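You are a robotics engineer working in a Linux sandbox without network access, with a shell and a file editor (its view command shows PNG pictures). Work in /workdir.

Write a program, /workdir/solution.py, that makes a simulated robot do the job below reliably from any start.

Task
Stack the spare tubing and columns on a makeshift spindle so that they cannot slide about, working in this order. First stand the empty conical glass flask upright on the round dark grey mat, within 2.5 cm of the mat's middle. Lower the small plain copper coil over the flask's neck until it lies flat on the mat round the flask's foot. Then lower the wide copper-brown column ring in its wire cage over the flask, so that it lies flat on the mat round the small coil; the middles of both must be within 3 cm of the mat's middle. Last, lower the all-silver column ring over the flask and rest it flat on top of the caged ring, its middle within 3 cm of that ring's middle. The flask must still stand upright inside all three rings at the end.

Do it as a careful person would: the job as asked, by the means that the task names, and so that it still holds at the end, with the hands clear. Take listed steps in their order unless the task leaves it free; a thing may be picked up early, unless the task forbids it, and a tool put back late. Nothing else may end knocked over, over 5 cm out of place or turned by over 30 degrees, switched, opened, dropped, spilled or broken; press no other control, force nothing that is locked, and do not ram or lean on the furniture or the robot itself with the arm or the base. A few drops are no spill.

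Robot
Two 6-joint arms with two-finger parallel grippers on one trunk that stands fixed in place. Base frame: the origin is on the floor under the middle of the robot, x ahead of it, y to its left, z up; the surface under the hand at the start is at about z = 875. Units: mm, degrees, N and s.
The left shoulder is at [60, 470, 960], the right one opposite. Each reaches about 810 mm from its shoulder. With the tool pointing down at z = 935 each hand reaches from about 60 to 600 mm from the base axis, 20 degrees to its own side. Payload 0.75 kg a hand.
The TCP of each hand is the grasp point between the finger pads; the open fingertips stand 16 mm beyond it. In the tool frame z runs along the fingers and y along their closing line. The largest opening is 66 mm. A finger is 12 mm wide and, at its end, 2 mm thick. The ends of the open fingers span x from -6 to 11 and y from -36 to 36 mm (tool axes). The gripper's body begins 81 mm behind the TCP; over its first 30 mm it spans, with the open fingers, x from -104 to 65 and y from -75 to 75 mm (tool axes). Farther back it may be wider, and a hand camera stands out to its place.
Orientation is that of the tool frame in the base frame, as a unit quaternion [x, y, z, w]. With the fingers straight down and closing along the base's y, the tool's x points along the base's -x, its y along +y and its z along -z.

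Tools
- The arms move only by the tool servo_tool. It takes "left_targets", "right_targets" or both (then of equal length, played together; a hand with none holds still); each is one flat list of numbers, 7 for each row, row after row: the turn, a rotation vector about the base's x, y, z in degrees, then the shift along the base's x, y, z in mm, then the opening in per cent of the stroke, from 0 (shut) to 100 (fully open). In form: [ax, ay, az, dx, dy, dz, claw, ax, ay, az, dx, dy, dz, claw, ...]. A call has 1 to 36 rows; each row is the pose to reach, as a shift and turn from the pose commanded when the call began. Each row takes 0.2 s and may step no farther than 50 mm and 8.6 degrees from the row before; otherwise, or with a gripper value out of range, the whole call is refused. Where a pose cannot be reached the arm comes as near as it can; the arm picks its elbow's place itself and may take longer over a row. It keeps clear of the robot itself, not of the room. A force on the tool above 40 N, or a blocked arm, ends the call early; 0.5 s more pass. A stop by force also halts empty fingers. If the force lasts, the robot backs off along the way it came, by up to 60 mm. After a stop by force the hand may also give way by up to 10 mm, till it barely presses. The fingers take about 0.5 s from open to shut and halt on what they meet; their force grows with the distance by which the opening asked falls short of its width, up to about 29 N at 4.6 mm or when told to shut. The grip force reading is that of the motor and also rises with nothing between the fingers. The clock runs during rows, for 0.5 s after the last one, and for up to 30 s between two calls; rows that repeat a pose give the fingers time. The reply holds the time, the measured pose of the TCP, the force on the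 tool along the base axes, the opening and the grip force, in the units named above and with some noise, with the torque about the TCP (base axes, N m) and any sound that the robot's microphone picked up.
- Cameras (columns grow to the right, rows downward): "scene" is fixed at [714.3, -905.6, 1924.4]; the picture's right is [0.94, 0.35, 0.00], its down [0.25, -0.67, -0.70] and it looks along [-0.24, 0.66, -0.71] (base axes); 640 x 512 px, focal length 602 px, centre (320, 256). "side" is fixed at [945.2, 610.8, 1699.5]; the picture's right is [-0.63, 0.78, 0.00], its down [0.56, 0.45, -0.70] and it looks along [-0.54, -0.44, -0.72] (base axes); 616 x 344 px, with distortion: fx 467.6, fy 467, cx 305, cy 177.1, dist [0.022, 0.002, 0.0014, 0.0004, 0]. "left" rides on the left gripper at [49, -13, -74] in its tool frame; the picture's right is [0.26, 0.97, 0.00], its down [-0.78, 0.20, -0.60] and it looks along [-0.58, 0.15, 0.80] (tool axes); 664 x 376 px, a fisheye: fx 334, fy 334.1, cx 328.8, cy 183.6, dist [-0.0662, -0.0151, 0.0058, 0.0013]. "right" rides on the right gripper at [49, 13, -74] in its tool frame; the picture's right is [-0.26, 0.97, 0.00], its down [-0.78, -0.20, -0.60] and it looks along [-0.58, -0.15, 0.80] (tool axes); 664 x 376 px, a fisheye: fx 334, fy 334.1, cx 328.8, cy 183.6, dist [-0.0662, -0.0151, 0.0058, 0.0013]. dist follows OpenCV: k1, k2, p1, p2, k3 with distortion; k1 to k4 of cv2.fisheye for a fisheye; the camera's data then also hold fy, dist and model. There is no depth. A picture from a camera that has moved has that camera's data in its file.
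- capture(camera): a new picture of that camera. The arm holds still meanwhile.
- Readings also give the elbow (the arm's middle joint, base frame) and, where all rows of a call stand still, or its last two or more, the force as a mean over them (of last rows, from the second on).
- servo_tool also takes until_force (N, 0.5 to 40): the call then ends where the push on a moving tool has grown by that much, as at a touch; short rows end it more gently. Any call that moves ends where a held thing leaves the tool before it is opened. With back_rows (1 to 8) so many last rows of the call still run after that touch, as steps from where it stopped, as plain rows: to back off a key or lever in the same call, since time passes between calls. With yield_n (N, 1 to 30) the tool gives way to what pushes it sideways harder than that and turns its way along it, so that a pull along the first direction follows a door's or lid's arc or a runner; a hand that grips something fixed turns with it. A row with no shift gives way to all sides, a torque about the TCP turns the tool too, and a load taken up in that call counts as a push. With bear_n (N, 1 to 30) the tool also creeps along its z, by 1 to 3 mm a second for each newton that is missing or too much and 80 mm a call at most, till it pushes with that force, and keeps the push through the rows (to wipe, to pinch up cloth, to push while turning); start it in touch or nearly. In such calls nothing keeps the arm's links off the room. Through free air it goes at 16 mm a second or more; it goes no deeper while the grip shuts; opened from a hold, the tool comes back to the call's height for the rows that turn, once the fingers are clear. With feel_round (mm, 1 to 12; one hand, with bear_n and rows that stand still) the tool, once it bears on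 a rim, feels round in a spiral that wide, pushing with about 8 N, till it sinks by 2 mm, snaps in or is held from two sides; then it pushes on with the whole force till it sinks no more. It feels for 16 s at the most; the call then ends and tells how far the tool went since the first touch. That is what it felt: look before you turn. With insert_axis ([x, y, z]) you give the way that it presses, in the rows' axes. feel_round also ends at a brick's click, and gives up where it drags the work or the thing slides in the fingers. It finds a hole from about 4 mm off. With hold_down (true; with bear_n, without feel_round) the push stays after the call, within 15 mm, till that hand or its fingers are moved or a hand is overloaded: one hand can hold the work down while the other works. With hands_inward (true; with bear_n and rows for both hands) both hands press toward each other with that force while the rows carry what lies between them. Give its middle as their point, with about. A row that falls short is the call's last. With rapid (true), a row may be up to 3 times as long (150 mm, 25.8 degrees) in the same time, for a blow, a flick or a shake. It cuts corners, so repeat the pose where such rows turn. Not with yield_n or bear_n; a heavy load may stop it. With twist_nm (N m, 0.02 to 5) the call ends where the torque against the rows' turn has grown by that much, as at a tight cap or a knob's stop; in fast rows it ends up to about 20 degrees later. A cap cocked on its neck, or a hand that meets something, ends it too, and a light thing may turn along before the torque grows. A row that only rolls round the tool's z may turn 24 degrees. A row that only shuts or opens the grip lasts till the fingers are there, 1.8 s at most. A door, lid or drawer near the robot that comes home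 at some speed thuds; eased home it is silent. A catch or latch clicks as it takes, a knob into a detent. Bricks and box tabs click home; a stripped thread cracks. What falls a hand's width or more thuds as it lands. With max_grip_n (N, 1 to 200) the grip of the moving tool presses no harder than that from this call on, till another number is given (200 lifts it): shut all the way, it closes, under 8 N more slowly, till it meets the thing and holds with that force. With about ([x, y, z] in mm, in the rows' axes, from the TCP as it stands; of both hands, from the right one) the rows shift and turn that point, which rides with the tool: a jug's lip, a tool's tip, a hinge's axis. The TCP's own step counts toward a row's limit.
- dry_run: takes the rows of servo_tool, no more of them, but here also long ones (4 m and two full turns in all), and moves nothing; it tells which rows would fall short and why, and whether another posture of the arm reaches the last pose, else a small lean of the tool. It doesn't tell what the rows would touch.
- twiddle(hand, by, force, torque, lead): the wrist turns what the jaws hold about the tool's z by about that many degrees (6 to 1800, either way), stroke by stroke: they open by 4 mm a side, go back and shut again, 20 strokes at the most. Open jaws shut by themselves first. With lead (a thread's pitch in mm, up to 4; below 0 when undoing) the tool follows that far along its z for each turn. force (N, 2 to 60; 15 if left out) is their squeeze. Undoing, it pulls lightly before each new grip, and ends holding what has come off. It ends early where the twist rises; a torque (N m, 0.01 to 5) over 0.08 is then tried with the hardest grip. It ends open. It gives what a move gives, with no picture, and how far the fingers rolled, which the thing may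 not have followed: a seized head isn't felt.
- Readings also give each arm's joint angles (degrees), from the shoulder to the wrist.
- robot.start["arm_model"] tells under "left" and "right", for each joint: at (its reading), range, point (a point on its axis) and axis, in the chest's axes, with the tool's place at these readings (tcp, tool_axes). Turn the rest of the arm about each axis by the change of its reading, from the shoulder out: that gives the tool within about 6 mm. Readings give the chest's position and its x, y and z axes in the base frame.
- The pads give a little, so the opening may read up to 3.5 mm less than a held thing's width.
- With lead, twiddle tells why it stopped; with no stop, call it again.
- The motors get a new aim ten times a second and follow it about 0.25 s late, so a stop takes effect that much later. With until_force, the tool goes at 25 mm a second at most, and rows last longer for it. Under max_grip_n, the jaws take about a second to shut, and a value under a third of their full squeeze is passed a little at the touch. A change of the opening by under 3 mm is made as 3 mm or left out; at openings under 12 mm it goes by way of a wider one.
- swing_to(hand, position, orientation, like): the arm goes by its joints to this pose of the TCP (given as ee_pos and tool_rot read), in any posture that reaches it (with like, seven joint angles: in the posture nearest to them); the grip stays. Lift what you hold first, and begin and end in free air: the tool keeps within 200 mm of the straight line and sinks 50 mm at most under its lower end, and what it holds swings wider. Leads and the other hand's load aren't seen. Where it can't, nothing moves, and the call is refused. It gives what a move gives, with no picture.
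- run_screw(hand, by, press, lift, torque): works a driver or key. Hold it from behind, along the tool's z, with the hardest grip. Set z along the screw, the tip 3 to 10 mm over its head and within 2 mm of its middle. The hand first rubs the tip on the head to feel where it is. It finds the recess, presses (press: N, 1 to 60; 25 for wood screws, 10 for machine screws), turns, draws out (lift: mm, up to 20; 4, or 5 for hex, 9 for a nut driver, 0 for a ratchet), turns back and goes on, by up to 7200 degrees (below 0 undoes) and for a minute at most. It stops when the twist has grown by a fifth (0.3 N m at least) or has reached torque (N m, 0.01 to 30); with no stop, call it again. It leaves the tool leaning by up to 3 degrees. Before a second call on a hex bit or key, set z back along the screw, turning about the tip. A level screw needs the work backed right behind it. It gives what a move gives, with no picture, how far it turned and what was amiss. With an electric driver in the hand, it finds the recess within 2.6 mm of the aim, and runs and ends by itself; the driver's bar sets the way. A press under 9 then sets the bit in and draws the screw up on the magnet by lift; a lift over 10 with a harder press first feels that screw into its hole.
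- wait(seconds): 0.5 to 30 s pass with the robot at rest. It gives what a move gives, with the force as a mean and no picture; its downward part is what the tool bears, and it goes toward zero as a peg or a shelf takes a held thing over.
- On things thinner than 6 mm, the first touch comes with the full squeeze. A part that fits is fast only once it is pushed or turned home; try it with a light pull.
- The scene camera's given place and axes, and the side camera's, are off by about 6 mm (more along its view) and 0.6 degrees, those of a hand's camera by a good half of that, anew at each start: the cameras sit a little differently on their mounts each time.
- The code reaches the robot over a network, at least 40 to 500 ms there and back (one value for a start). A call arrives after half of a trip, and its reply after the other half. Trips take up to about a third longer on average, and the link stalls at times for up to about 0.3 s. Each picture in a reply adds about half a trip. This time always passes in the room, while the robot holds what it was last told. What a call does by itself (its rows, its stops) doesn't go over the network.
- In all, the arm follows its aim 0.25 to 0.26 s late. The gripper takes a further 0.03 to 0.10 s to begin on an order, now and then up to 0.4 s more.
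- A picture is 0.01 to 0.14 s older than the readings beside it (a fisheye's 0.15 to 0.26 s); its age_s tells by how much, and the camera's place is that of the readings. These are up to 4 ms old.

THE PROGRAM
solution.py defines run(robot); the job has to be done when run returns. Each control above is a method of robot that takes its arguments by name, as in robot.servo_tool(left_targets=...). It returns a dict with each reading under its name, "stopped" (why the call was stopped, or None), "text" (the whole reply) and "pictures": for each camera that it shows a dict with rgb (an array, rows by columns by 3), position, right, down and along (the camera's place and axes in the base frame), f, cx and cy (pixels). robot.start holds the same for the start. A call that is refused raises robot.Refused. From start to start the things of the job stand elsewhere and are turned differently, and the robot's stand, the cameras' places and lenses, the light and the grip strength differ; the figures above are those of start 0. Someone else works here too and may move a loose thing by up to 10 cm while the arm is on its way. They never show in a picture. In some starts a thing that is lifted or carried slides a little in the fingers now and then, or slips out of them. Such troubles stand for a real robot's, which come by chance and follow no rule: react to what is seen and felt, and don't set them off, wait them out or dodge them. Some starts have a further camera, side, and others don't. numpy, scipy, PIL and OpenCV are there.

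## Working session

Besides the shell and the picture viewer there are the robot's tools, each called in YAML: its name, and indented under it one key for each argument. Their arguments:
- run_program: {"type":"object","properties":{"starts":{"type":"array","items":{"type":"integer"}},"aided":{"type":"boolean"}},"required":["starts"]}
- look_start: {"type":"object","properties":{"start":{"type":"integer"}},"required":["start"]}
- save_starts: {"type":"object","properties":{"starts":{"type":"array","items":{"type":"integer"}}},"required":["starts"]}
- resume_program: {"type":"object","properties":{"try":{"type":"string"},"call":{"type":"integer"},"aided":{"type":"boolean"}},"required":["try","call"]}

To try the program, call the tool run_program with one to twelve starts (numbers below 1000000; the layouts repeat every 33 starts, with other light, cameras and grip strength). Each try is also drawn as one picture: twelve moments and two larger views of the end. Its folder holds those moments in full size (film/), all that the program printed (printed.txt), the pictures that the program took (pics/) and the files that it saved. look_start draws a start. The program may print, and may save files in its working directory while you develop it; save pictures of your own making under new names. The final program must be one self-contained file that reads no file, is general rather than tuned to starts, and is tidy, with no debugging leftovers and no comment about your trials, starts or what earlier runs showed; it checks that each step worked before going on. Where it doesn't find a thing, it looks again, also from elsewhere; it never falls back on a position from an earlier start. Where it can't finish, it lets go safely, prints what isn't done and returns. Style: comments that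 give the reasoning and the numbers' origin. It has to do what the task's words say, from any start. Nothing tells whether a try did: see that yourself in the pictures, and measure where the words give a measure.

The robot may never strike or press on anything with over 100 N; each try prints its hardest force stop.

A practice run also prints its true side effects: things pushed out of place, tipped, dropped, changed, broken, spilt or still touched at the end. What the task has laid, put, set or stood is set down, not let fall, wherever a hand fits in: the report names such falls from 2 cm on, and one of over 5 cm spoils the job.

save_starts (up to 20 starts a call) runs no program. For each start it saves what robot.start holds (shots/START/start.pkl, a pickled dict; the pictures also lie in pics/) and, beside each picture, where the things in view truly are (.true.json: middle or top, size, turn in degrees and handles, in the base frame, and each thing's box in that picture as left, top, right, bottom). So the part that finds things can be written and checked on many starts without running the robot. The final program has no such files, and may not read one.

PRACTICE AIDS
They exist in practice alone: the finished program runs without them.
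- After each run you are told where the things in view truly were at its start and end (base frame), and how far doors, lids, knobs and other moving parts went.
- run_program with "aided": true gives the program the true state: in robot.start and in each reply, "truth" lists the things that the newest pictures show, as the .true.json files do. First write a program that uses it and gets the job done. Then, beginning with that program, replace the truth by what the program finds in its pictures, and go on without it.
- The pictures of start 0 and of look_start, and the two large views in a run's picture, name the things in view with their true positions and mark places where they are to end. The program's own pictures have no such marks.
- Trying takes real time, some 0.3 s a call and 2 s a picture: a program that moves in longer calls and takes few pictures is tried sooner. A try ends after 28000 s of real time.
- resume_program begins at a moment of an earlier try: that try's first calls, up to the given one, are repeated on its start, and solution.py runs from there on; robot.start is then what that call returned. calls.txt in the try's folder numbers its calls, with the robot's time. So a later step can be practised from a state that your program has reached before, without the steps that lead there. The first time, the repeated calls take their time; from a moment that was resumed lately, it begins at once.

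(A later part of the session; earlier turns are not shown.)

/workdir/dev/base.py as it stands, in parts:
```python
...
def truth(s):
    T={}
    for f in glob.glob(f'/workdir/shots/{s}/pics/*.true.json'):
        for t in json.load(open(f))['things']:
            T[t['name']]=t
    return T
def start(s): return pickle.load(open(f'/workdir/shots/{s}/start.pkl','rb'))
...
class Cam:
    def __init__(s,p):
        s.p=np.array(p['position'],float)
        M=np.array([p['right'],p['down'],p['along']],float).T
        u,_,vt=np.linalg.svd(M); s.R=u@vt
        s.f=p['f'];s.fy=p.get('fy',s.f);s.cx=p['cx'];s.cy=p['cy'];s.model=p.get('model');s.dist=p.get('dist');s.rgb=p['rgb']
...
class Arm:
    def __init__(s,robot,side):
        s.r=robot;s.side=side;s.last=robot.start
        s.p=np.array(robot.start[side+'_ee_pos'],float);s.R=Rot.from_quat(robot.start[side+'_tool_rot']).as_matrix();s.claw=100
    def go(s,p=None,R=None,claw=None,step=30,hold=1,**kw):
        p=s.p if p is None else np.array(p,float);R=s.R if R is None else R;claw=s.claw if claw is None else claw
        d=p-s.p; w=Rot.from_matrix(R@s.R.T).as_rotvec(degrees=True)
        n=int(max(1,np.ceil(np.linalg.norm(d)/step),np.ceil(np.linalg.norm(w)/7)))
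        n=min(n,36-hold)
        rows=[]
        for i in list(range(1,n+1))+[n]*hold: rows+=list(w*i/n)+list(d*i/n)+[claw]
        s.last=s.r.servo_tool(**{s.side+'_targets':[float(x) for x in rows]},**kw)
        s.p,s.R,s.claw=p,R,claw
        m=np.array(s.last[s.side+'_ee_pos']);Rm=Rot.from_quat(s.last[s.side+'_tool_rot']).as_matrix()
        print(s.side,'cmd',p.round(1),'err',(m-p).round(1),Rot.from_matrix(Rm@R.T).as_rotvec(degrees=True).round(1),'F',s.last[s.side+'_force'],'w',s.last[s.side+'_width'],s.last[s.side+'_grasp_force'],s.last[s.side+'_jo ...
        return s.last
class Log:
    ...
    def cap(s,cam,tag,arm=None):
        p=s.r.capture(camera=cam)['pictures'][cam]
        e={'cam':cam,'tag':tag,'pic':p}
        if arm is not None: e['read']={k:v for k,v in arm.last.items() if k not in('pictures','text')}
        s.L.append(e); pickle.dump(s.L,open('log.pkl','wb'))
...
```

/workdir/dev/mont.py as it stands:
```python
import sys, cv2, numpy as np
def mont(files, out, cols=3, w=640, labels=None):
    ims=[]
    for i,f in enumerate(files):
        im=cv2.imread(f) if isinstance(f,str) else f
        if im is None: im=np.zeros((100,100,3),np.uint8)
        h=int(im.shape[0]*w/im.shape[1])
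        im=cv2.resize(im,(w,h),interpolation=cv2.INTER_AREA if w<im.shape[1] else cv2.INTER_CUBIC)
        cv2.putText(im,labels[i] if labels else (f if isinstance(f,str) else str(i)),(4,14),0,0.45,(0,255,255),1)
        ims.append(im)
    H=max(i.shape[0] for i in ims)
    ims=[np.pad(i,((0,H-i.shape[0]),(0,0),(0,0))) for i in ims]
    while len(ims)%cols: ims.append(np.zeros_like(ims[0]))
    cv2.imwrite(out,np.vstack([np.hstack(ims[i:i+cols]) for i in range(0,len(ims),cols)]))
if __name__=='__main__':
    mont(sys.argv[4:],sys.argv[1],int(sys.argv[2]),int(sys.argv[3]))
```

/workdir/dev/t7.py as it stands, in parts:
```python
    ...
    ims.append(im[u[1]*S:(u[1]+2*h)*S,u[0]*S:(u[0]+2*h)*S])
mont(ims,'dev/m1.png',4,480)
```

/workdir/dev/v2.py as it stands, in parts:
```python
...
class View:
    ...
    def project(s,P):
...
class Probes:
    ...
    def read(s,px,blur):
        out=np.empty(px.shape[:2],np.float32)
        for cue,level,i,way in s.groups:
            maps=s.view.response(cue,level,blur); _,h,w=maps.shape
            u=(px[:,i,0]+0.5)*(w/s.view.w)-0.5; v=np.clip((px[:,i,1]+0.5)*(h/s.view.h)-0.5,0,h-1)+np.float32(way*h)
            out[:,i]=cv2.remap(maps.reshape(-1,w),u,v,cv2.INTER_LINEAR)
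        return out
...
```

```bash
cd /workdir; cut -c1-260 runs/006_start1/printed.txt | head -80
```

```text
l to [ 373.  455. 1035.] err [ 0.7  1.2 -1.3] [ 0.1 -0.2 -0.3] bias [-0.  -0.7 -0.4 -0.1  0.1 -0. ] F [11.1, -2.2, 4.1] w 39.9 0.0 None t 4.5/2.8
l to [373. 455. 955.] err [1.8 0.3 1.7] [-0.   0.3  0.2] bias [-0.1 -1.1  0.5 -0.1 -0.6  0.1] F [0.9, 1.0, 5.5] w 39.9 0.0 None t 2.7/1.3
l to [373. 455. 955.] err [-0.4 -0.3 -0.9] [-0.1  0.1  0.2] bias [-0.1 -1.1  0.3 -0.  -0.5  0.2] F [13.2, 1.0, 1.9] w 39.9 0.1 None t 1.5/0.9
l to [373. 455. 905.] err [-1.9 -0.4 -0.7] [-0.2 -0.  -0.3] bias [-0.1 -0.9 -0.1  0.2 -0.3 -0.2] F [1.5, 1.0, 5.8] w 39.9 0.0 None t 2.5/1.8
l to [373. 455. 905.] err [-0.4 -0.3 -1.6] [0.2 0.  0.1] bias [ 0.  -1.  -0.4 -0.   0.   0.1] F [-10.4, 1.5, -1.4] w 39.9 0.0 None t 1.7/1.1
    {'name': 'capillary column', 'centre': [447.0, 455.0, 892.0], 'size': [174.0, 165.0, 34.0], 'yaw': -90.0, 'tilt': 0, 'foot_top_z': [875.0, 909.0]} in tool [ 0.2 74.4 11.4]
l to [372.6 454.7 903.4] err [ 0.9 -0.4  0.3] [ 0.1 -0.1 -0. ] bias [ 0.1 -1.  -0.2 -0.1  0.   0.3] F [-8.2, -0.1, 0.2] w 14.3 33.4 None t 3.3/2.1
    {'name': 'capillary column', 'centre': [449.0, 453.0, 892.0], 'size': [174.0, 165.0, 34.0], 'yaw': -91.0, 'tilt': 0, 'foot_top_z': [875.0, 910.0]} in tool [-1.5 75.5 11.8]
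l to [373. 455. 945.] err [-0.9 -0.2  0.1] [-0.2 -0.3 -0. ] bias [ 0.1 -0.7 -0.6  0.   0.4  0.2] F [0.6, -1.8, -9.2] w 14.3 33.2 None t 3.2/1.6
    {'name': 'capillary column', 'centre': [448.0, 453.0, 934.0], 'size': [174.0, 165.0, 34.0], 'yaw': -91.0, 'tilt': 1, 'foot_top_z': [916.0, 953.0]} in tool [-1.8 75.8 11.5]
l to [ 373.  455. 1035.] err [-0.1  0.8  2. ] [ 0.1  0.4 -0.1] bias [-0.  -0.9 -0.  -0.  -0.4 -0. ] F [1.0, 1.0, -8.2] w 14.3 32.6 None t 3.8/2.2
    {'name': 'capillary column', 'centre': [448.0, 453.0, 1025.0], 'size': [174.0, 165.0, 34.0], 'yaw': -92.0, 'tilt': 0, 'foot_top_z': [1007.0, 1043.0]} in tool [-2.7 75.2 11.5]
l to [373. 455. 920.] err [1.1 1.3 1.7] [ 0.2  0.2 -0.2] bias [-0.2 -1.   0.5 -0.2 -1.  -0.2] F [1.4, 1.0, 5.9] w 14.3 32.9 None t 4.4/2.1
    {'name': 'capillary column', 'centre': [450.0, 454.0, 910.0], 'size': [174.0, 165.0, 34.0], 'yaw': -92.0, 'tilt': 0, 'foot_top_z': [893.0, 927.0]} in tool [-2.1 75.9 11.5]
l to [373. 455. 913.] err [ 0.1  0.  -1. ] [-0.1  0.2  0.3] bias [-0.2 -1.3  0.6 -0.1 -1.1 -0. ] F [0.9, 1.0, 5.5] w 14.3 32.8 None t 2.2/0.9
    {'name': 'capillary column', 'centre': [448.0, 453.0, 900.0], 'size': [174.0, 165.0, 34.0], 'yaw': -91.0, 'tilt': 0, 'foot_top_z': [882.0, 918.0]} in tool [-2.4 74.9 11.7]
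l to [373. 455. 909.] err [-1.5 -0.9 -1.8] [-0.1 -0.1  0.2] bias [-0.1 -1.1  0.  -0.  -0.6  0.2] F [1.2, 1.4, 5.2] w 14.3 32.5 None t 2.2/0.9
    {'name': 'capillary column', 'centre': [447.0, 452.0, 896.0], 'size': [174.0, 165.0, 34.0], 'yaw': -91.0, 'tilt': 0, 'foot_top_z': [878.0, 914.0]} in tool [-2.3 75.5 11.3]
l to [373. 455. 905.] err [ 0.3 -1.2  0.1] [-0.2 -0.3 -0.4] bias [ 0.  -1.  -0.1  0.2 -0.2 -0.2] F [-6.1, -0.6, 1.4] w 14.3 32.6 None t 2.2/0.9
    {'name': 'capillary column', 'centre': [449.0, 451.0, 894.0], 'size': [174.0, 165.0, 34.0], 'yaw': -92.0, 'tilt': 1, 'foot_top_z': [876.0, 912.0]} in tool [-2.2 75.7 11.5]
l to [373. 455. 901.] err [ 0.6 -0.3  2.9] [ 0.1 -0.2 -0. ] bias [ 0.1 -0.7  0.1  0.  -0.5  0. ] F [0.3, -1.1, 10.4] w 14.3 33.0 None t 2.2/1.0
    {'name': 'capillary column', 'centre': [449.0, 453.0, 893.0], 'size': [174.0, 165.0, 34.0], 'yaw': -91.0, 'tilt': 0, 'foot_top_z': [875.0, 910.0]} in tool [-1.7 75.4 11.2]
l to [373.6 454.7 903.9] err [-1.3  0.2 -2.1] [0.1 0.2 0. ] bias [ 0.2 -0.8 -0.2 -0.  -0.4  0.1] F [1.6, -0.1, 7.0] w 29.4 0.1 None t 3.5/1.5
    {'name': 'capillary column', 'centre': [449.0, 453.0, 892.0], 'size': [174.0, 165.0, 34.0], 'yaw': -91.0, 'tilt': 0, 'foot_top_z': [875.0, 909.0]} in tool [-1.9 76.7  9.8]
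l to [ 373.  455. 1075.] err [ 2.   1.2 -1. ] [ 0.2 -0.5 -0. ] bias [ 0.  -0.8 -0.3 -0.2  0.3 -0.1] F [0.8, 0.8, -7.8] w 29.4 0.0 None t 3.4/1.9
l to [ 281.1  197.8 1027. ] err [-3.6  2.3  0.9] [0.5 0.5 0.3] bias [ 0.2 -0.5 -0.5 -0.2 -0.5  0.4] F [-7.4, 8.3, -4.6] w 39.2 0.1 None t 4.8/2.7
l to [281.1 197.8 947. ] err [ 1.3 -3.3 -0.9] [-0.1  0.1  0. ] bias [ 0.3 -1.2  0.1 -0.  -0.5  0.5] F [-0.2, -1.8, 4.6] w 39.2 0.0 None t 3.3/1.3
l to [281.1 197.8 947. ] err [ 0.8  0.3 -1. ] [-0.2  0.  -0.4] bias [ 0.1 -1.2 -0.   0.1 -0.2 -0.1] F [7.2, -11.5, 0.1] w 39.2 0.0 None t 2.1/1.0
l to [281.1 197.8 897. ] err [-0.4  2.3  0.9] [-0.3 -0.1 -0.1] bias [-0.1 -0.6 -0.7  0.3  0.2 -0.5] F [2.0, -2.0, 6.1] w 39.2 0.0 None t 3.0/1.8
l to [281.1 197.8 897. ] err [ 0.6  0.1 -1.2] [0.4 0.  0.4] bias [-0.1 -1.  -0.5 -0.  -0.   0. ] F [-5.6, 10.5, -1.6] w 39.2 0.1 None t 1.6/0.9
    {'name': 'tubing coil', 'centre': [330.0, 180.0, 883.0], 'size': [110.0, 110.0, 16.0], 'yaw': 74.0, 'tilt': 0, 'foot_top_z': [875.0, 890.0]} in tool [-0.7 51.5 12.7]
l to [281.7 197.9 895.8] err [ 0.  -0.7  0.3] [-0.  -0.2 -0. ] bias [ 0.1 -0.9 -0.4 -0.2  0.   0.2] F [-2.0, 3.8, 2.6] w 8.4 33.1 None t 3.9/2.1
    {'name': 'tubing coil', 'centre': [329.0, 184.0, 883.0], 'size': [110.0, 110.0, 16.0], 'yaw': 78.0, 'tilt': 0, 'foot_top_z': [875.0, 891.0]} in tool [ 3.4 49.  13.1]
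l to [281.1 197.8 937. ] err [ 0.3  0.3 -1.8] [ 0.2  0.3 -0.1] bias [-0.  -1.3 -0.4 -0.1 -0.  -0. ] F [-0.5, 0.0, -9.8] w 8.4 33.1 None t 4.0/1.6
    {'name': 'tubing coil', 'centre': [328.0, 184.0, 922.0], 'size': [110.0, 110.0, 16.0], 'yaw': 77.0, 'tilt': 0, 'foot_top_z': [914.0, 930.0]} in tool [ 2.8 48.7 12.9]
l to [ 281.1  197.8 1027. ] err [ 0.7  0.8 -0.4] [-0.2  0.   0. ] bias [-0.3 -1.2 -0.6  0.1  0.2 -0.2] F [0.0, -1.5, -8.4] w 8.4 33.0 None t 4.0/2.2
    {'name': 'tubing coil', 'centre': [328.0, 184.0, 1014.0], 'size': [110.0, 110.0, 16.0], 'yaw': 77.0, 'tilt': 1, 'foot_top_z': [1005.0, 1023.0]} in tool [ 2.1 48.4 12.6]
l to [281.1 197.8 912. ] err [-1.6 -1.2  2.1] [-0.1 -0.1  0. ] bias [ 0.  -0.9 -0.5  0.1 -0.1  0.1] F [2.1, -0.7, 5.0] w 8.4 33.3 None t 4.5/2.1
    {'name': 'tubing coil', 'centre': [326.0, 183.0, 902.0], 'size': [110.0, 110.0, 16.0], 'yaw': 78.0, 'tilt': 1, 'foot_top_z': [893.0, 911.0]} in tool [ 3.1 48.3 12.2]
l to [281.1 197.8 905. ] err [-0.3  0.2 -0.8] [ 0.2  0.1 -0.4] bias [ 0.1 -1.  -0.4  0.1 -0.2 -0.2] F [0.1, -1.6, 4.5] w 8.4 33.6 None t 2.2/0.9
    {'name': 'tubing coil', 'centre': [328.0, 184.0, 892.0], 'size': [110.0, 110.0, 16.0], 'yaw': 77.0, 'tilt': 1, 'foot_top_z': [883.0, 900.0]} in tool [ 3.3 49.2 12. ]
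l to [281.1 197.8 901. ] err [-0.  -0.2 -0.5] [ 0.   0.  -0.1] bias [ 0.1 -1.1 -0.5  0.1 -0.1 -0.3] F [1.4, -2.5, 4.5] w 8.4 33.1 None t 2.6/1.0
    {'name': 'tubing coil', 'centre': [328.0, 184.0, 888.0], 'size': [110.0, 110.0, 16.0], 'yaw': 78.0, 'tilt': 1, 'foot_top_z': [879.0, 897.0]} in tool [ 3.4 48.7 12.5]
l to [281.1 197.8 897. ] err [1.1 0.4 1.1] [0.  0.2 0.2] bias [-0.1 -1.1 -0.2  0.2 -0.5 -0.4] F [-0.6, -1.3, 4.9] w 8.4 32.6 None t 2.7/0.9
    {'name': 'tubing coil', 'centre': [329.0, 185.0, 885.0], 'size': [110.0, 110.0, 16.0], 'yaw': 78.0, 'tilt': 1, 'foot_top_z': [877.0, 894.0]} in tool [ 3.4 48.5 13. ]
l to [281.1 197.8 893. ] err [1.1 0.7 2.9] [-0.1 -0.1  0.4] bias [-0.4 -0.8 -0.   0.2 -0.9 -0.2] F [3.9, -1.2, 17.6] w 8.4 32.7 None t 2.6/0.9
    {'name': 'tubing coil', 'centre': [329.0, 185.0, 883.0], 'size': [110.0, 110.0, 16.0], 'yaw': 78.0, 'tilt': 1, 'foot_top_z': [875.0, 892.0]} in tool [ 3.  48.6 13. ]
l to [282.2 198.5 895.9] err [ 0.  -0.2  0.1] [-0.1 -0.1 -0. ] bias [-0.3 -0.7 -0.1  0.2 -0.8 -0.2] F [-0.8, 1.6, -1.3] w 29.4 0.1 None t 5.6/2.4
    {'name': 'tubing coil', 'centre': [329.0, 185.0, 883.0], 'size': [110.0, 110.0, 16.0], 'yaw': 78.0, 'tilt': 0, 'foot_top_z': [875.0, 890.0]} in tool [ 3.2 48.5 13.2]
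l to [ 281.1  197.8 1067. ] err [-0.2 -1.4 -4.6] [-0.3 -0.2  0. ] bias [-0.2 -0.7 -1.   0.2  0.5  0. ] F [1.6, -1.2, -8.2] w 29.4 0.0 None t 3.8/1.9
r to [ 320. -282. 1033.] err [ 0.8 -1.5 -0.5] [-0.2 -0.1  0.2] bias [ 0.1 -0.9 -0.1  0.1 -0.2 -0. ] F [11.2, 6.4, 5.2] w 39.9 0.0 None t 3.2/49.8
r to [ 320. -282.  953.] err [-2.4  0.3 -0.1] [0.1 0.1 0.3] bias [-0.1 -0.6 -0.5  0.  -0.2  0.1] F [2.0, -1.4, 5.4] w 39.9 0.0 None t 3.2/1.4
r to [ 320. -282.  953.] err [ 0.8  1.4 -1.5] [-0.  -0.2  0. ] bias [-0.3 -0.9 -0.5  0.1  0.2 -0.1] F [-8.1, -4.5, -2.8] w 39.9 0.0 None t 1.8/1.0
r to [ 320. -282.  903.] err [ 1.9 -0.3  0.5] [-0.2  0.  -0.4] bias [-0.1 -1.2 -0.1  0.3 -0.1 -0.4] F [0.7, 1.4, 5.1] w 39.9 0.1 None t 2.9/1.8
r to [ 320. -282.  903.] err [-0.2  0.1 -0.7] [0.2 0.3 0.2] bias [ 0.  -1.3 -0.  -0.1 -0.1  0.1] F [10.4, 8.1, -1.6] w 39.9 0.0 None t 1.7/0.9
    {'name': 'packed column', 'centre': [399.0, -282.0, 892.0], 'size': [169.0, 165.0, 34.0], 'yaw': -58.0, 'tilt': 0, 'foot_top_z': [875.0, 909.0]} in tool [  0.4 -79.3   9.9]
r to [ 319.8 -281.9  902.3] err [-1.  -0.1  0.3] [ 0.1 -0.1 -0. ] bias [-0.1 -1.1 -0.3 -0.1  0.   0. ] F [10.2, 8.0, -0.6] w 8.0 32.7 None t 4.0/2.1
    {'name': 'packed column', 'centre': [400.0, -282.0, 892.0], 'size': [169.0, 165.0, 34.0], 'yaw': -58.0, 'tilt': 0, 'foot_top_z': [875.0, 909.0]} in tool [  0.3 -81.2  10.3]
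r to [ 320. -282.  943.] err [-0.1 -0.1  0.2] [0.2 0.1 0.2] bias [ 0.1 -1.  -0.3 -0.4  0.1  0.5] F [0.8, 1.8, -9.1] w 8.0 32.9 None t 4.7/1.7
    {'name': 'packed column', 'centre': [401.0, -283.0, 933.0], 'size': [169.0, 165.0, 34.0], 'yaw': -58.0, 'tilt': 0, 'foot_top_z': [915.0, 951.0]} in tool [  1.2 -81.1  10.1]
r to [ 320. -282. 1033.] err [-2.7 -0.4 -2.4] [-0.1 -0.6 -0.3] bias [-0.4 -0.3 -1.5  0.   1.  -0.4] F [2.2, 0.4, -7.9] w 8.0 32.8 None t 4.2/2.1
    {'name': 'packed column', 'centre': [399.0, -286.0, 1022.0], 'size': [169.0, 165.0, 34.0], 'yaw': -59.0, 'tilt': 1, 'foot_top_z': [1002.0, 1042.0]} in tool [  3.1 -81.6   9.4]
r to [ 320. -282.  918.] err [3.3 1.8 3.1] [-0.5  0.5 -0.2] bias [-0.4 -1.1  0.1  0.1 -0.6 -0.6] F [0.3, 1.2, 5.5] w 8.0 32.9 None t 5.0/2.1
    {'name': 'packed column', 'centre': [405.0, -281.0, 910.0], 'size': [169.0, 165.0, 34.0], 'yaw': -58.0, 'tilt': 1, 'foot_top_z': [892.0, 929.0]} in tool [  0.5 -81.8  10.4]
r to [ 320. -282.  911.] err [ 1.2 -0.6 -1.7] [0.  0.  0.4] bias [-0.2 -1.4  0.1  0.1 -0.2  0. ] F [1.3, 1.3, 6.0] w 8.0 32.9 None t 2.2/0.9
    {'name': 'packed column', 'centre': [402.0, -282.0, 900.0], 'size': [169.0, 165.0, 34.0], 'yaw': -58.0, 'tilt': 1, 'foot_top_z': [881.0, 918.0]} in tool [ -0.  -80.8   9.3]
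r to [ 320. -282.  907.] err [-0.5 -0.9 -0.9] [ 0.   0.  -0.1] bias [-0.1 -1.3 -0.2  0.1 -0.   0. ] F [1.6, -0.3, 4.8] w 8.0 33.0 None t 2.7/0.9
    {'name': 'packed column', 'centre': [401.0, -283.0, 896.0], 'size': [169.0, 165.0, 34.0], 'yaw': -58.0, 'tilt': 1, 'foot_top_z': [878.0, 915.0]} in tool [ -0.  -81.5  10.1]
r to [ 320. -282.  903.] err [-0.8 -1.1  1.1] [ 0.1 -0.1 -0.1] bias [ 0.  -0.9 -0.5  0.1 -0.1  0. ] F [1.3, -0.5, 6.2] w 8.0 33.1 None t 2.6/1.0
    {'name': 'packed column', 'centre': [400.0, -283.0, 894.0], 'size': [169.0, 165.0, 34.0], 'yaw': -58.0, 'tilt': 1, 'foot_top_z': [876.0, 913.0]} in tool [ -0.2 -80.8  10.2]
r to [ 320. -282.  899.] err [-0.1 -0.3  3.5] [ 0.2 -0.3 -0.2] bias [ 0.  -0.3 -0.5  0.2 -0.3 -0.2] F [0.2, -1.4, 15.6] w 8.0 32.6 None t 2.9/0.9
    {'name': 'packed column', 'centre': [401.0, -282.0, 893.0], 'size': [169.0, 165.0, 34.0], 'yaw': -58.0, 'tilt': 1, 'foot_top_z': [875.0, 912.0]} in tool [ -0.5 -81.   10. ]
r to [ 319.9 -282.3  902.5] err [ 0.1  0.  -3.6] [-0.2  0.3 -0. ] bias [ 0.1 -0.9 -0.5  0.1 -0.  -0.1] F [1.4, -0.6, 5.8] w 30.1 0.1 None t 3.6/1.6
    {'name': 'packed column', 'centre': [401.0, -282.0, 892.0], 'size': [169.0, 165.0, 34.0], 'yaw': -58.0, 'tilt': 0, 'foot_top_z': [875.0, 909.0]} in tool [ -0.5 -81.    6.9]
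r to [ 320. -282. 1073.] err [-0.4  1.  -2.3] [ 0.3 -0.3 -0.2] bias [-0.1 -0.6 -1.2  0.   0.9 -0.4] F [2.2, -0.4, -6.5] w 30.1 0.1 None t 3.3/1.9
l to [ 473.  232. 1057.] err [ 0.9 -2.1 -1.1] [ 0.5  0.1 -0.7] bias [ 0.1 -1.3 -0.2 -0.1 -0.  -0.4] F [-14.5, 8.1, -8.6] w 59.1 0.0 None t 5.4/25.3
l to [ 473.  232. 1012.] err [ 0.5  1.1 -1.1] [0.4 0.4 0.5] bias [ 0.1 -1.7  0.2 -0.3 -0.6  0. ] F [16.3, -11.1, 4.0] w 59.1 0.1 None t 2.3/1.1
l to [473. 232. 967.] err [ 0.9 -0.1  4.2] [-0.6 -0.2  0. ] bias [-0.2 -1.4  0.5  0.2 -0.8 -0.2] F [1.7, -2.1, 5.6] w 59.1 0.0 None t 2.5/1.7
l to [473. 232. 967.] err [ 0.5 -0.5 -1.1] [-0.1 -0.1 -0. ] bias [-0.2 -1.5  0.5  0.2 -0.5 -0.3] F [1.6, -0.6, 5.6] w 59.1 0.1 None t 1.6/0.9
    {'name': 'conical flask', 'centre': [473.0, 232.0, 928.0], 'size': [62.0, 62.0, 106.0], 'yaw': 56.0, 'tilt': 0, 'foot_top_z': [875.0, 981.0]} in tool [ 7.3  0.2 37.2]
```

```bash
cd /workdir; python - <<'EOF'
import re
s=open('dev/v2.py').read()
s=re.sub(r"DIM=dict\(.*\)\n","DIM=dict(cage_in=71.4,cage_out=85.,cage_lo=1.2,cage_hi=33.3,cu_in=74.,cu_out=82.5,cu_lo=4.,cu_hi=30.,sil_r=79.7,sil_lo=4.7,sil_p=6.15,sil_w=1.4,sil_h=0,sil_wire=0.5,coil_in=48.05,coil_out=54.55,coil_h=15.,coil_w=1.6,foot_r=28.9,foot_z=1.3,lip_r=12.75,lip_z=103.6,mat_a=100.7,mat_b=109.7)\n",s)
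open('dev/v2.py','w').write(s)
EOF
python dev/t3.py | sed 's/\[0\.[0-9, .]*\] seen/seen/'; python -c "
import sys;sys.path.insert(0,'dev')
from base import *
for s in (0,1): print(truth(s)['capillary column'])"
```

```text
right silver                   dc [-3.1  1.6 -5.2] tilt [-0.7  1.5] intool [0.7 1.5 0. ] seen 0.69 t 0.6 28.0
right silver                   dc [-5.2 -3.5 -5.1] tilt [0.8 0.1] intool [-0.8  0.1  0. ] seen 0.70 t 1.0 102.0
right silver                   dc [-2.3  0.4 -8. ] tilt [-1.9  0.2] intool [0.4 1.8 0. ] seen 0.65 t 1.0 28.0
right silver                   dc [-0.9 -2.5 -7.6] tilt [-0.4 -0.3] intool [0.3 0.4 0. ] seen 0.57 t 0.9 273.0
left cage                     dc [-3.1 -2.2 -0.1] tilt [-4.8 -0.5] intool [ 4.8 -0.5  0.1] seen 0.70 t 0.6 
left cage                     dc [-3.6 -2.2  0.2] tilt [-4.5 -0.8] intool [ 4.5 -0.8 -0. ] seen 0.59 t 0.9 
left cage                     dc [-0.   1.1  0. ] tilt [-4.2 -0.5] intool [ 0.9 -4.1  0.1] seen 0.76 t 0.8 
left cage                     dc [0.1 2.4 0.1] tilt [-4.  -0.5] intool [-0.4 -4.   0.1] seen 0.66 t 0.7 
left coil                     dc [-5.4  1.4  1.5] tilt [-2.3  3.6] intool [4.1 1.4 0. ] seen 0.70 t 0.3 
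left coil                     dc [-6.2  3.6  1. ] tilt [-2.9  2.8] intool [ 4.   0.3 -0. ] seen 0.64 t 0.2 
left coil                     dc [-4.8  2.4  0.3] tilt [-3.4  2.8] intool [3.5 2.7 0.1] seen 0.62 t 0.3 
left flask                    dc [-2.1  1.9  2.3] tilt [-3.3  3.2] intool [4.5 1.2 0. ] seen 1.00 t 0.2 
left flask                    dc [-2.1  3.9  1.9] tilt [-3.4  3. ] intool [4.5 0.9 0. ] seen 0.94 t 0.2 
left flask                    dc [-1.8  4.8  0.9] tilt [-3.1  3.1] intool [ 4.   1.1 -1.3] seen 0.59 t 0.2 
left flask                    dc [-2.8  7.9  2.4] tilt [-2.7  2.7] intool [ 3.2  0.9 -1.8] seen 1.00 t 0.2 
left capillary column hover   dc [-0.8  9.2  2.9] tilt [1.7 0.5] intool [ 0.5  1.7 -0. ] seen 0.53 t 0.7 
left capillary column at      dc [0.3 9.7 4.3] tilt [0.9 0.7] intool [0.7 0.9 0. ] seen 0.37 t 0.6 
left capillary column shut    dc [-0.5  9.4  3.2] tilt [1.5 0.3] intool [0.3 1.5 0. ] seen 0.29 t 0.7 
left capillary column up      dc [-0.9  9.4  3.4] tilt [1.2 0.2] intool [0.2 1.2 0. ] seen 0.29 t 0.8 
left capillary column up2     dc [-0.3 10.5  4.6] tilt [1.4 0.7] intool [ 0.7  1.4 -0. ] seen 0.30 t 0.7 
left tubing coil hover        dc [5.2 9.5 3.7] tilt [ 1.9 -0.5] intool [ 0.2  2.  -0. ] seen 0.62 t 0.3 
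left tubing coil at           dc [4.6 8.8 3.1] tilt [ 2.  -0.8] intool [-0.1  2.2 -0. ] seen 0.65 t 0.3 
left tubing coil shut         dc [4.1 8.9 2.3] tilt [ 2.3 -1.7] intool [-0.8  2.7 -0. ] seen 0.48 t 0.3 
left tubing coil up           dc [5.  8.9 3. ] tilt [ 2.1 -1.4] intool [-0.6  2.5 -0. ] seen 0.48 t 0.3 
left tubing coil up2          dc [5.1 9.9 2.7] tilt [ 1.7 -1.3] intool [-0.7  2.  -0. ] seen 0.48 t 0.3 
right packed column hover      dc [-1.9 -8.7 -5.8] tilt [ 2.2 -0.1] intool [ 0.1 -2.2  0. ] seen 0.53 t 0.7 117.0
right packed column at         dc [-0.5 -8.8 -6.1] tilt [ 1.5 -0.4] intool [ 0.4 -1.5 -0. ] seen 0.42 t 0.7 58.0
right packed column shut       dc [-0.7 -9.8 -1.8] tilt [3.1 0.7] intool [-0.6 -3.1 -0. ] seen 0.33 t 0.7 229.0
right packed column up         dc [-0.1 -8.1 -2.4] tilt [2.7 0.5] intool [-0.5 -2.7 -0. ] seen 0.33 t 0.6 230.0
right packed column up2        dc [-1.2 -6.3 -1.7] tilt [2.5 0.3] intool [-0.3 -2.5  0. ] seen 0.34 t 0.6 -15.0
left conical flask hover      dc [-3.5  2.9  1.5] tilt [1.4 1.3] intool [-0.6  1.8  0.1] seen 0.74 t 0.2 
left conical flask at         dc [-3.9  2.9  1.9] tilt [1.4 1.7] intool [-0.3  2.2  0.1] seen 0.81 t 0.2 
left conical flask shut       dc [-4.1  3.5  2.6] tilt [1.6 1.6] intool [-0.6  2.2  0.1] seen 0.69 t 0.2 
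left conical flask up         dc [-3.5  2.6  4.4] tilt [1.4 1.9] intool [-0.3  2.4  0. ] seen 0.69 t 0.2 
{'name': 'capillary column', 'centre': [409.0, 518.0, 892.0], 'size': [174.0, 165.0, 34.0], 'yaw': 163.0, 'tilt': 0, 'foot_top_z': [875.0, 909.0], 'box': [344, 24, 519, 199]}
{'name': 'capillary column', 'centre': [447.0, 455.0, 892.0], 'size': [174.0, 165.0, 34.0], 'yaw': -90.0, 'tilt': 0, 'foot_top_z': [875.0, 909.0], 'box': [329, 41, 494, 203]}
```

```bash
cd /workdir; python - <<'EOF'
import sys;sys.path.insert(0,'dev')
from base import *
import matplotlib
EOF
python - <<'EOF'
import sys;sys.path.insert(0,'dev')
from base import *
from mont import mont
np.set_printoptions(suppress=True,precision=0)
for side in('left','right'):
    P=np.array([start(s)[side+'_ee_pos'] for s in range(40)]);print(side,P.min(0),P.max(0))
ims=[]
from v2 import View
for s in (4,5,15,22,24,27,29,31,21,23,9,12):
    P=start(s)['pictures'];T=truth(s)
    x,y=np.meshgrid(np.arange(150,800,2.),np.arange(700,-700,-2.),indexing='ij')
    v=View(P['scene']);u=v.project(np.stack([x,y,0*x+875],-1))
    im=cv2.remap(v.rgb[:,:,::-1].copy(),u,None,cv2.INTER_LINEAR)[::-1].copy()
    for n,t in T.items():
        c=t['centre'];cv2.circle(im,(int((700-c[1])/2),int((798-c[0])/2)),3,(0,255,255),-1)
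    cv2.putText(im,str(s),(20,40),0,1,(0,255,0),2);ims.append(im)
mont(ims,'dev/m1.png',3,660)
EOF
```

```text
left [ 271.  143. 1053.] [ 433.  751. 1184.]
right [ 265. -471. 1037.] [ 396.   -2. 1108.]Traceback (most recent call last):
  File "<stdin>", line 3, in <module>
ModuleNotFoundError: No module named 'matplotlib'
```

View /workdir/dev/m1.png

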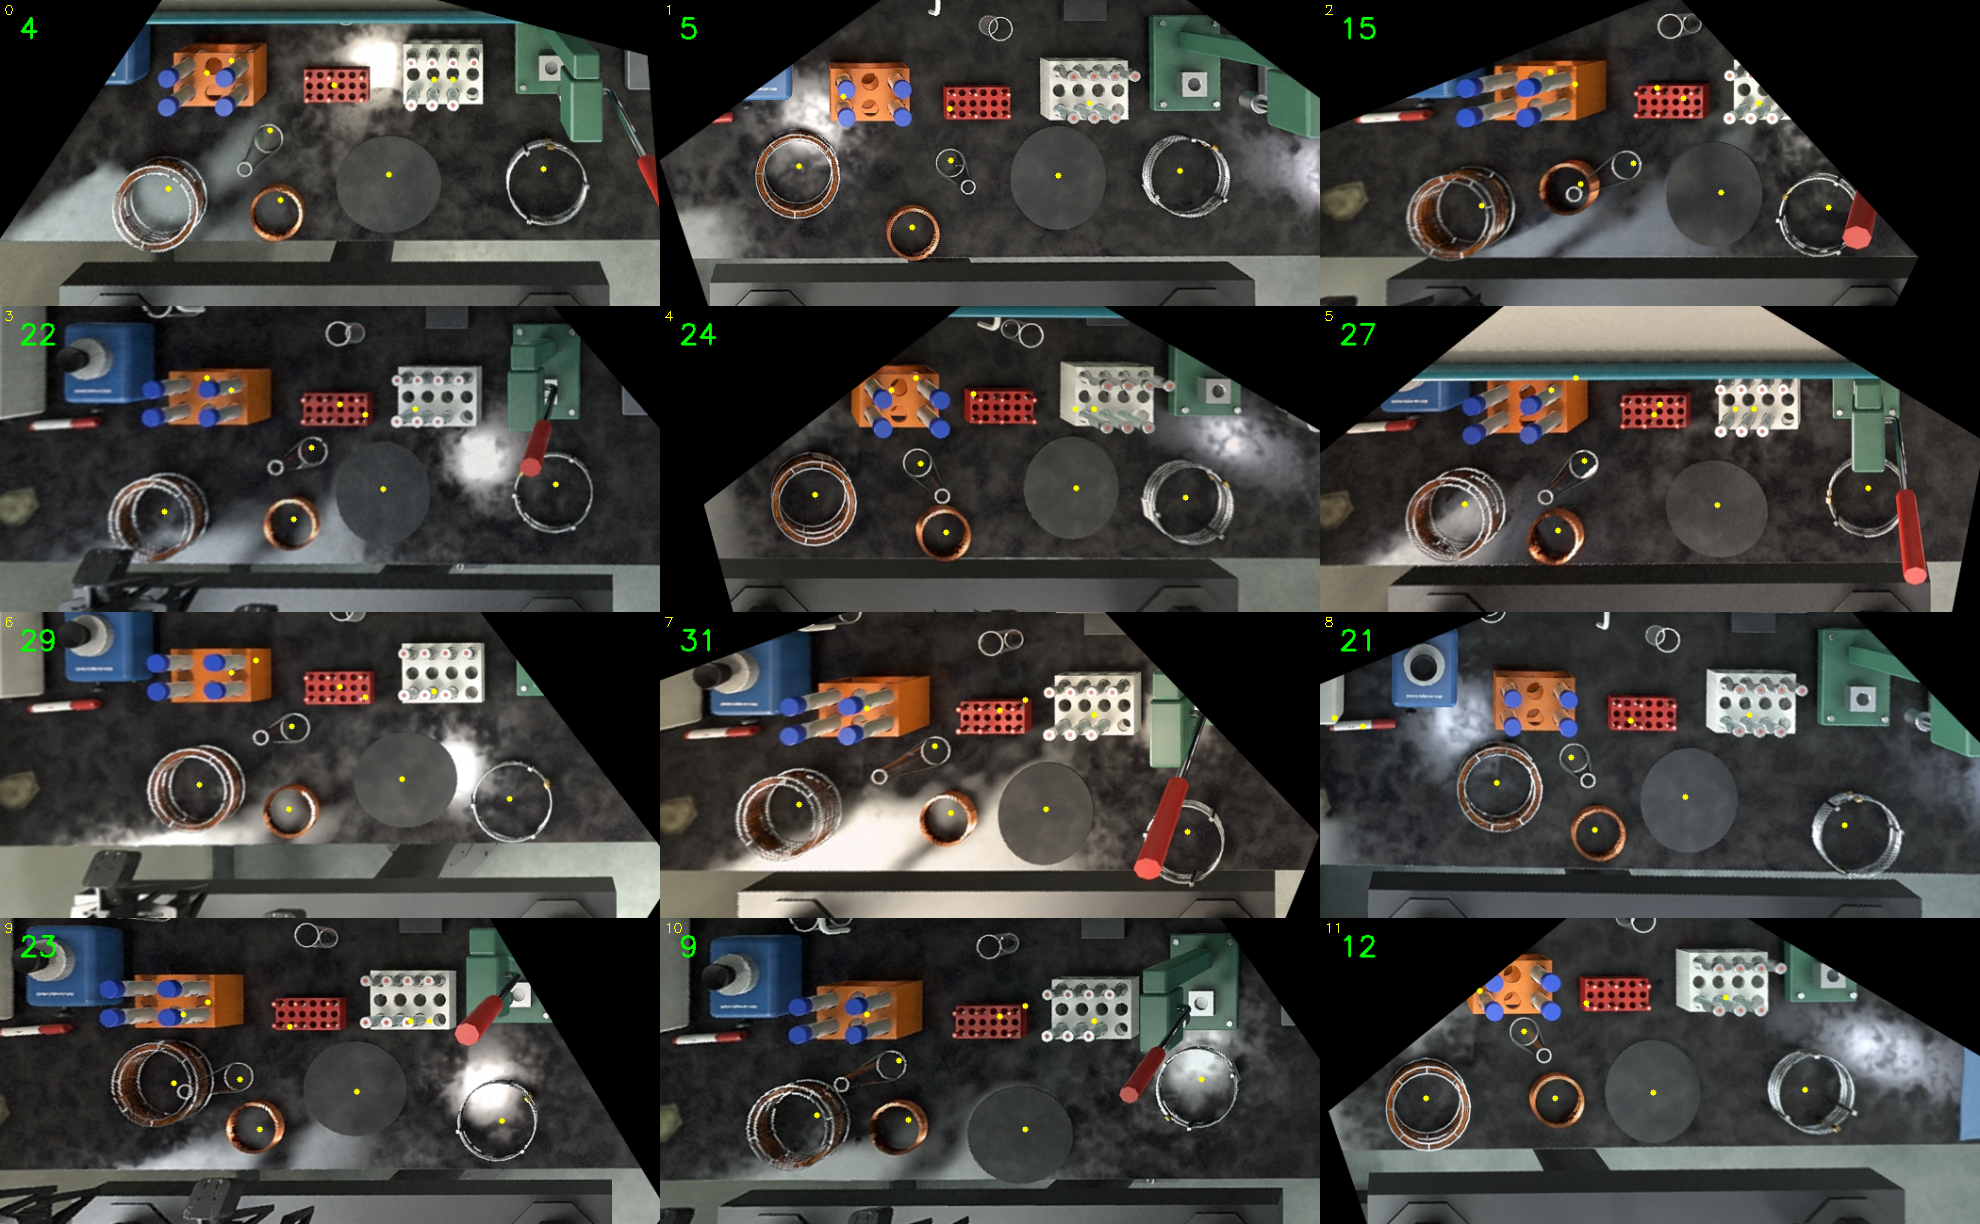

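```bash
cd /workdir; python - <<'EOF'
import sys;sys.path.insert(0,'dev')
from base import *
from v2 import View
np.set_printoptions(suppress=True,precision=0)
# carve red / green voxels seen by both fixed cameras
for s in (0,9,22,27,31,23,4):
    P=start(s)['pictures'];T=truth(s)
    G=np.stack(np.meshgrid(np.arange(300,800,6.),np.arange(-600,-150,6.),np.arange(1000,1500,6.),indexing='ij'),-1).reshape(-1,3)
    for nm in('red','green'):
        ok=np.ones(len(G),bool)
        for cam in('scene','side'):
            v=View(P[cam]);r,g,b=v.rgb.astype(float).transpose(2,0,1)
            m=(r>1.6*g)&(r>70) if nm=='red' else (g>1.25*r)&(g>b*1.05)&(g>50)
            m=cv2.dilate(m.astype(np.uint8),np.ones((7,7)))
            u=v.project(G).round().astype(int);i=(u>=0).all(1)&(u[:,0]<v.w)&(u[:,1]<v.h)
            o=np.zeros(len(G),bool);o[i]=m[u[i,1],u[i,0]]>0;ok&=o
        if ok.any(): print(s,nm,G[ok].min(0),G[ok].max(0),'min x at',G[ok][np.argmin(G[ok][:,0])],'silver',T['packed column']['centre'])
EOF
```

```text
0 red [ 612. -426. 1216.] [ 702. -156. 1372.] min x at [ 612. -402. 1258.] silver [437.0, -353.0, 892.0]
0 green [ 588. -522. 1000.] [ 774. -234. 1168.] min x at [ 588. -480. 1000.] silver [437.0, -353.0, 892.0]
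9 red [ 588. -252. 1000.] [ 750. -156. 1270.] min x at [ 588. -168. 1006.] silver [455.0, -449.0, 892.0]
9 green [ 552. -570. 1000.] [ 786. -360. 1252.] min x at [ 552. -528. 1000.] silver [455.0, -449.0, 892.0]
22 red [ 606. -516. 1210.] [ 702. -174. 1456.] min x at [ 606. -510. 1246.] silver [419.0, -478.0, 892.0]
22 green [ 582. -546. 1000.] [ 768. -396. 1210.] min x at [ 582. -534. 1000.] silver [419.0, -478.0, 892.0]
27 red [ 594. -234. 1000.] [ 702. -156. 1126.] min x at [ 594. -198. 1000.] silver [412.0, -462.0, 892.0]
27 green [ 576. -516. 1000.] [ 798. -156. 1246.] min x at [ 576. -516. 1000.] silver [412.0, -462.0, 892.0]
31 green [ 588. -492. 1000.] [ 708. -384. 1156.] min x at [ 588. -474. 1066.] silver [332.0, -418.0, 892.0]
23 red [ 456. -528. 1000.] [ 744. -156. 1498.] min x at [ 456. -162. 1192.] silver [367.0, -364.0, 892.0]
23 green [ 588. -516. 1000.] [ 762. -330. 1312.] min x at [ 588. -396. 1000.] silver [367.0, -364.0, 892.0]
4 red [ 648. -516. 1114.] [ 762. -156. 1306.] min x at [ 648. -504. 1270.] silver [440.0, -452.0, 892.0]
4 green [ 630. -564. 1000.] [ 798. -372. 1234.] min x at [ 630. -522. 1000.] silver [440.0, -452.0, 892.0]
```

```bash
cd /workdir; cat > dev/sol.py <<'EOF'
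"""Stand the flask on the mat, then lower the coil, the caged ring and the silver ring over it.

Seeing: each thing is a few circles of known size.  Their outline is drawn into a picture and
moved until it lies on the picture's edges, which gives the thing's place and tilt from one view.
The fixed cameras tell roughly where things are; everything that has to be exact is measured with
the hand's camera, the held thing and its goal in the same picture, so that the errors of the
arm's readings cancel.

Units are mm and degrees, in the base frame.  A thing's place is the middle of its underside.
"""
from dataclasses import dataclass

import cv2
import numpy as np
from scipy.spatial.transform import Rotation

UP = np.array([0.0, 0.0, 1.0])
BENCH = 875.0
BENCH_AREA = np.array([[200.0, -700.0], [680.0, 700.0]])  # all that the hands can reach of it
TRAVEL = BENCH + 160  # TCP height at which the whole hand clears the flask and the racks


@dataclass(frozen=True)
class Kind:
    label: str
    radius: float
    height: float
    wall: float = 0  # radius at which the fingers pinch it (0: across its axis)
    width: float = 0  # what the opening reads when they do
    grip_height: float = 0  # height of the pinched spot above the underside
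    grip_depth: float = 0  # how far beyond the TCP that spot lies between the pads
    lean: float = 0  # the hand leans back by this much, about its closing line
    opening: float = 0  # opening on the way in
    squeeze: float = 200  # N; 200 is the gripper's full force


# The gripper's body begins 97 mm above the fingertips and the flask is 106 mm tall, so an upright
# hand could not take a ring down to the mat.  Leaning by 30 degrees moves the body past the neck,
# points the hand's camera straight down and adds reach.  The caged ring is taken high up so that
# the inner fingertip ends above the coil.
KINDS = {
    "mat": Kind("mat", 110, 3),
    "flask": Kind("flask", 31, 106, 0, 29, 92, 2, 45, 58, 15),
    "coil": Kind("copper coil", 55, 16, 51, 8.5, 12.5, 10, 30, 38),
    "cage": Kind("caged ring", 87, 34, 76, 14.5, 27, 6, 30, 42),
    "silver": Kind("silver ring", 85, 34, 79.5, 8, 24, 4, 30, 38),
}
ORDER = ("flask", "coil", "cage", "silver")
RESTS_AT = {"flask": 3, "coil": 3, "cage": 3, "silver": 37}  # in the stack, above the bench


class Setback(Exception):
    """A step did not work, but may when it is tried again."""


# ---------------------------------------------------------------------------------- geometry

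def unit(v):
    return v / np.linalg.norm(v, axis=-1, keepdims=True)


def turn(vector):
    """Rotation matrix of a rotation vector in degrees."""
    return Rotation.from_rotvec(vector, degrees=True).as_matrix()


def turn_vector(matrix):
    return Rotation.from_matrix(matrix).as_rotvec(degrees=True)


def about_z(angle):
    c, s = np.cos(np.radians(angle)), np.sin(np.radians(angle))
    return np.array([[c, -s, 0], [s, c, 0], [0, 0, 1]])


def about_y(angle):
    c, s = np.cos(np.radians(angle)), np.sin(np.radians(angle))
    return np.array([[c, 0, s], [0, 1, 0], [-s, 0, c]])


def between(a, b):
    """The shortest turn, as a rotation vector, that takes direction a to direction b."""
    axis = np.cross(a, b)
    size = np.linalg.norm(axis)
    return axis / (size + 1e-12) * np.degrees(np.arctan2(size, a @ b))


def apart(a, b):
    """Distance as seen from above."""
    return np.linalg.norm((a - b)[..., :2], axis=-1)


def at_height(place, z):
    return np.array([place[0], place[1], z])


@dataclass
class Pose:
    place: np.ndarray
    axes: np.ndarray
    match: float = 0.0  # how well the visible part of the outline lies on edges, 0 to about 0.6
    seen: float = 0.0  # share of the outline that is in view

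    @property
    def tilt(self):
        return np.linalg.norm(between(self.axes[:, 2], UP))

    @property
    def evidence(self):
        return self.match * self.seen

    def moved(self, place, axes):
        """This pose, given in the frame (place, axes), in that frame's parent."""
        return Pose(place + axes @ self.place, axes @ self.axes, self.match, self.seen)

    def within(self, place, axes):
        return Pose((self.place - place) @ axes, axes.T @ self.axes, self.match, self.seen)


# ------------------------------------------------------------------------------------ seeing

# For each kind of edge: the channel it shows in, the contrast (grey levels) under which it fades
# out, the smoothing along it (pixels), and the number of directions told apart in steps of 22.5
# degrees (16 where it matters which side is the brighter one).
CUES = {
    "wire": ("white", 8, 1.5, 8),
    "copper": ("copper", 8, 2.0, 16),
    "bright": ("white", 12, 2.0, 16),
    "step": ("grey", 2, 3.5, 8),
}
PIXELS_PER_MM = 1.4  # near edges are sought in a shrunk picture, where a wire is about 3 px wide


class View:
    """A picture with its camera, and maps of where edges of each kind and direction lie."""

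    def __init__(self, picture):
        self.origin = np.array(picture["position"], float)
        axes = np.array([picture["right"], picture["down"], picture["along"]], float).T
        self.axes = Rotation.from_matrix(axes).as_matrix()
        self.focal = np.float32([picture["f"], picture.get("fy", picture["f"])])
        self.middle = np.float32([picture["cx"], picture["cy"]])
        self.dist = picture.get("dist")
        self.fisheye = picture.get("model") == "fisheye"
        rgb = np.float32(picture["rgb"])
        self.rows, self.cols = rgb.shape[:2]

        # Bench, robot and floor are grey, so the dull pixels tell the colour cast.
        sample = rgb[::4, ::4].reshape(-1, 3)
        high, low = sample.max(1), sample.min(1)
        dull = sample[(low > 20) & (high < 130) & (high < 1.6 * low)]
        if len(dull) > 100:
            rgb = rgb / np.median(dull / dull.mean(1, keepdims=True), 0)
        red, green, blue = np.moveaxis(rgb, 2, 0)
        self.channels = {"grey": (red + green + blue) / 3,
                         "white": (green + 2 * blue) / 3,  # steel and glass are bright, copper dark
                         "copper": np.maximum(red - blue, 0)}

        self.visible = np.zeros((self.rows, self.cols), np.float32)
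        self.visible[3:-3, 3:-3] = 1
        if self.fisheye:  # black beyond its image circle
            v, u = np.mgrid[:self.rows, :self.cols]
            self.visible[np.hypot(u - self.middle[0], v - self.middle[1]) > 0.985 * self.focal[0]] = 0
        self.maps = {}

    def project(self, points):
        x, y, z = np.moveaxis(np.float32((points - self.origin) @ self.axes), -1, 0)
        if self.fisheye:
            k1, k2, k3, k4 = map(float, self.dist)
            r = np.hypot(x, y) + 1e-6
            angle = np.arctan2(r, z)
            a2 = np.minimum(angle * angle, 2)
            scale = angle * (1 + a2 * (k1 + a2 * (k2 + a2 * (k3 + a2 * k4)))) / r
            x, y = x * scale, y * scale
        else:
            x, y = x / np.maximum(z, 1), y / np.maximum(z, 1)
            if self.dist is not None:
                k1, k2, p1, p2, k3 = map(float, self.dist)
                r2 = np.minimum(x * x + y * y, 2)
                scale = 1 + r2 * (k1 + r2 * (k2 + r2 * k3))
                x, y = (x * scale + 2 * p1 * x * y + p2 * (r2 + 2 * x * x),
                        y * scale + 2 * p2 * x * y + p1 * (r2 + 2 * y * y))
        return np.stack([x, y], -1) * self.focal + self.middle

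    def rotate(self, rotation, pivot):
        self.origin = pivot + rotation @ (self.origin - pivot)
        self.axes = rotation @ self.axes

    def hide(self, corners):
        """Ignore what a convex body with these corners covers."""
        share = np.linspace(0, 1, 6)[:, None, None, None]  # straight edges bend in a fisheye
        points = corners[:, None] * share + corners[None] * (1 - share)
        cv2.fillConvexPoly(self.visible, cv2.convexHull(np.int32(self.project(points.reshape(-1, 3)))), 0)
        self.maps = {}

    def edges(self, cue, level, blur):
        """One map for each direction, in the picture shrunk by sqrt(2) ** level.

        With blur None, an edge reads near 1 whatever its contrast.  Otherwise that map is blurred
        and its local mean taken off, so that mere clutter scores nothing.
        """
        key = (cue, level, blur)
        if key not in self.maps:
            size = tuple(round(n / 2 ** (level / 2)) for n in (self.cols, self.rows))
            visible = np.float32(cv2.resize(self.visible, size, interpolation=cv2.INTER_AREA) > 0.99)
            visible[:2] = visible[-2:] = 0
            if blur is None:
                image = cv2.resize(self.channels[CUES[cue][0]], size, interpolation=cv2.INTER_AREA)
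                maps = [edge_map(image, cue, 22.5 * way) for way in range(CUES[cue][3])]
            else:
                window = (2 * int(3 * blur + 6) + 1,) * 2
                maps = [((cv2.GaussianBlur(m, (0, 0), blur) if blur else m) - cv2.blur(m, window))
                        * float(np.hypot(1, 0.6 * blur)) for m in self.edges(cue, level, None)]
            self.maps[key] = np.array(maps) * visible
        return self.maps[key]


def edge_map(image, cue, direction):
    _, floor, along, _ = CUES[cue]
    c, s = np.cos(np.radians(direction)), np.sin(np.radians(direction))
    v, u = np.mgrid[-5:6, -5:6]

    def stroke(offset):
        kernel = np.exp(-0.5 * (((u * c + v * s - offset) / 0.65) ** 2 + ((v * c - u * s) / along) ** 2))
        return np.float32(kernel / kernel.sum())

    if cue == "wire":  # brighter than both of its sides
        line = cv2.filter2D(image, -1, stroke(0)[1:-1, 1:-1])
        sides = [cv2.warpAffine(line, np.array([[1, 0, d * c], [0, 1, d * s]]), line.shape[::-1],
                                borderMode=cv2.BORDER_REPLICATE) for d in (-2, 2)]
        strength = line - np.maximum(*sides)
    else:
        strength = cv2.filter2D(image, -1, stroke(1) - stroke(-1))
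    strength = np.abs(strength) if cue == "step" else np.maximum(strength, 0)
    return strength / (cv2.dilate(strength, np.ones((5, 5), np.uint8)) + floor)


def hoop(radius, z, count=53, radius_y=None):
    """Points and tangents of a level circle or ellipse."""
    angle = (np.arange(count) + 0.5) * 2 * np.pi / count
    a, b, c, s = radius, radius_y or radius, np.cos(angle), np.sin(angle)
    return np.stack([a * c, b * s, z + 0 * c], 1), unit(np.stack([-a * s, b * c, 0 * c], 1))


def band_edges(cue, radii, heights, tube, eye, weights, count=53):
    """Outer and inner silhouette of a wound band whose corner turns have these radii and heights."""
    corners = np.array([hoop(r, z, count)[0] for r in radii for z in heights])
    tangents = hoop(1, 0, count)[1]
    parts = []
    for side, weight in zip((1, -1), weights):
        outward = unit(np.cross(corners.mean(0) - eye, tangents)) * side
        farthest = np.argmax(np.sum(corners * outward, 2), 0)
        parts.append((cue, corners[farthest, np.arange(count)] + tube * outward, tangents * side, weight))
    return parts


def outline(name, eye):
    """What shows of a thing from this eye (in the thing's frame): (cue, points, tangents, weight).

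    The sizes are the things' own, measured in pictures from known distances.
    """
    def facing(points, tangents):  # +1 where the eye looks square at a wall's outside, -1 its inside
        return np.sum(unit(eye - points) * np.cross(tangents, UP), 1)

    if name == "mat":  # slightly oval
        return [("step", *hoop(100.7, 2, 120, 109.7), 1)]
    if name == "flask":  # of the glass only the foot's rim and the lip stand out
        return [("wire", *hoop(28.9, 1.3, 40), 1), ("wire", *hoop(12.75, 103.6, 28), 1)]
    if name == "coil":
        return band_edges("copper", (49.65, 52.95), (1.6, 13.4), 1.6, eye, (1, 0.6))
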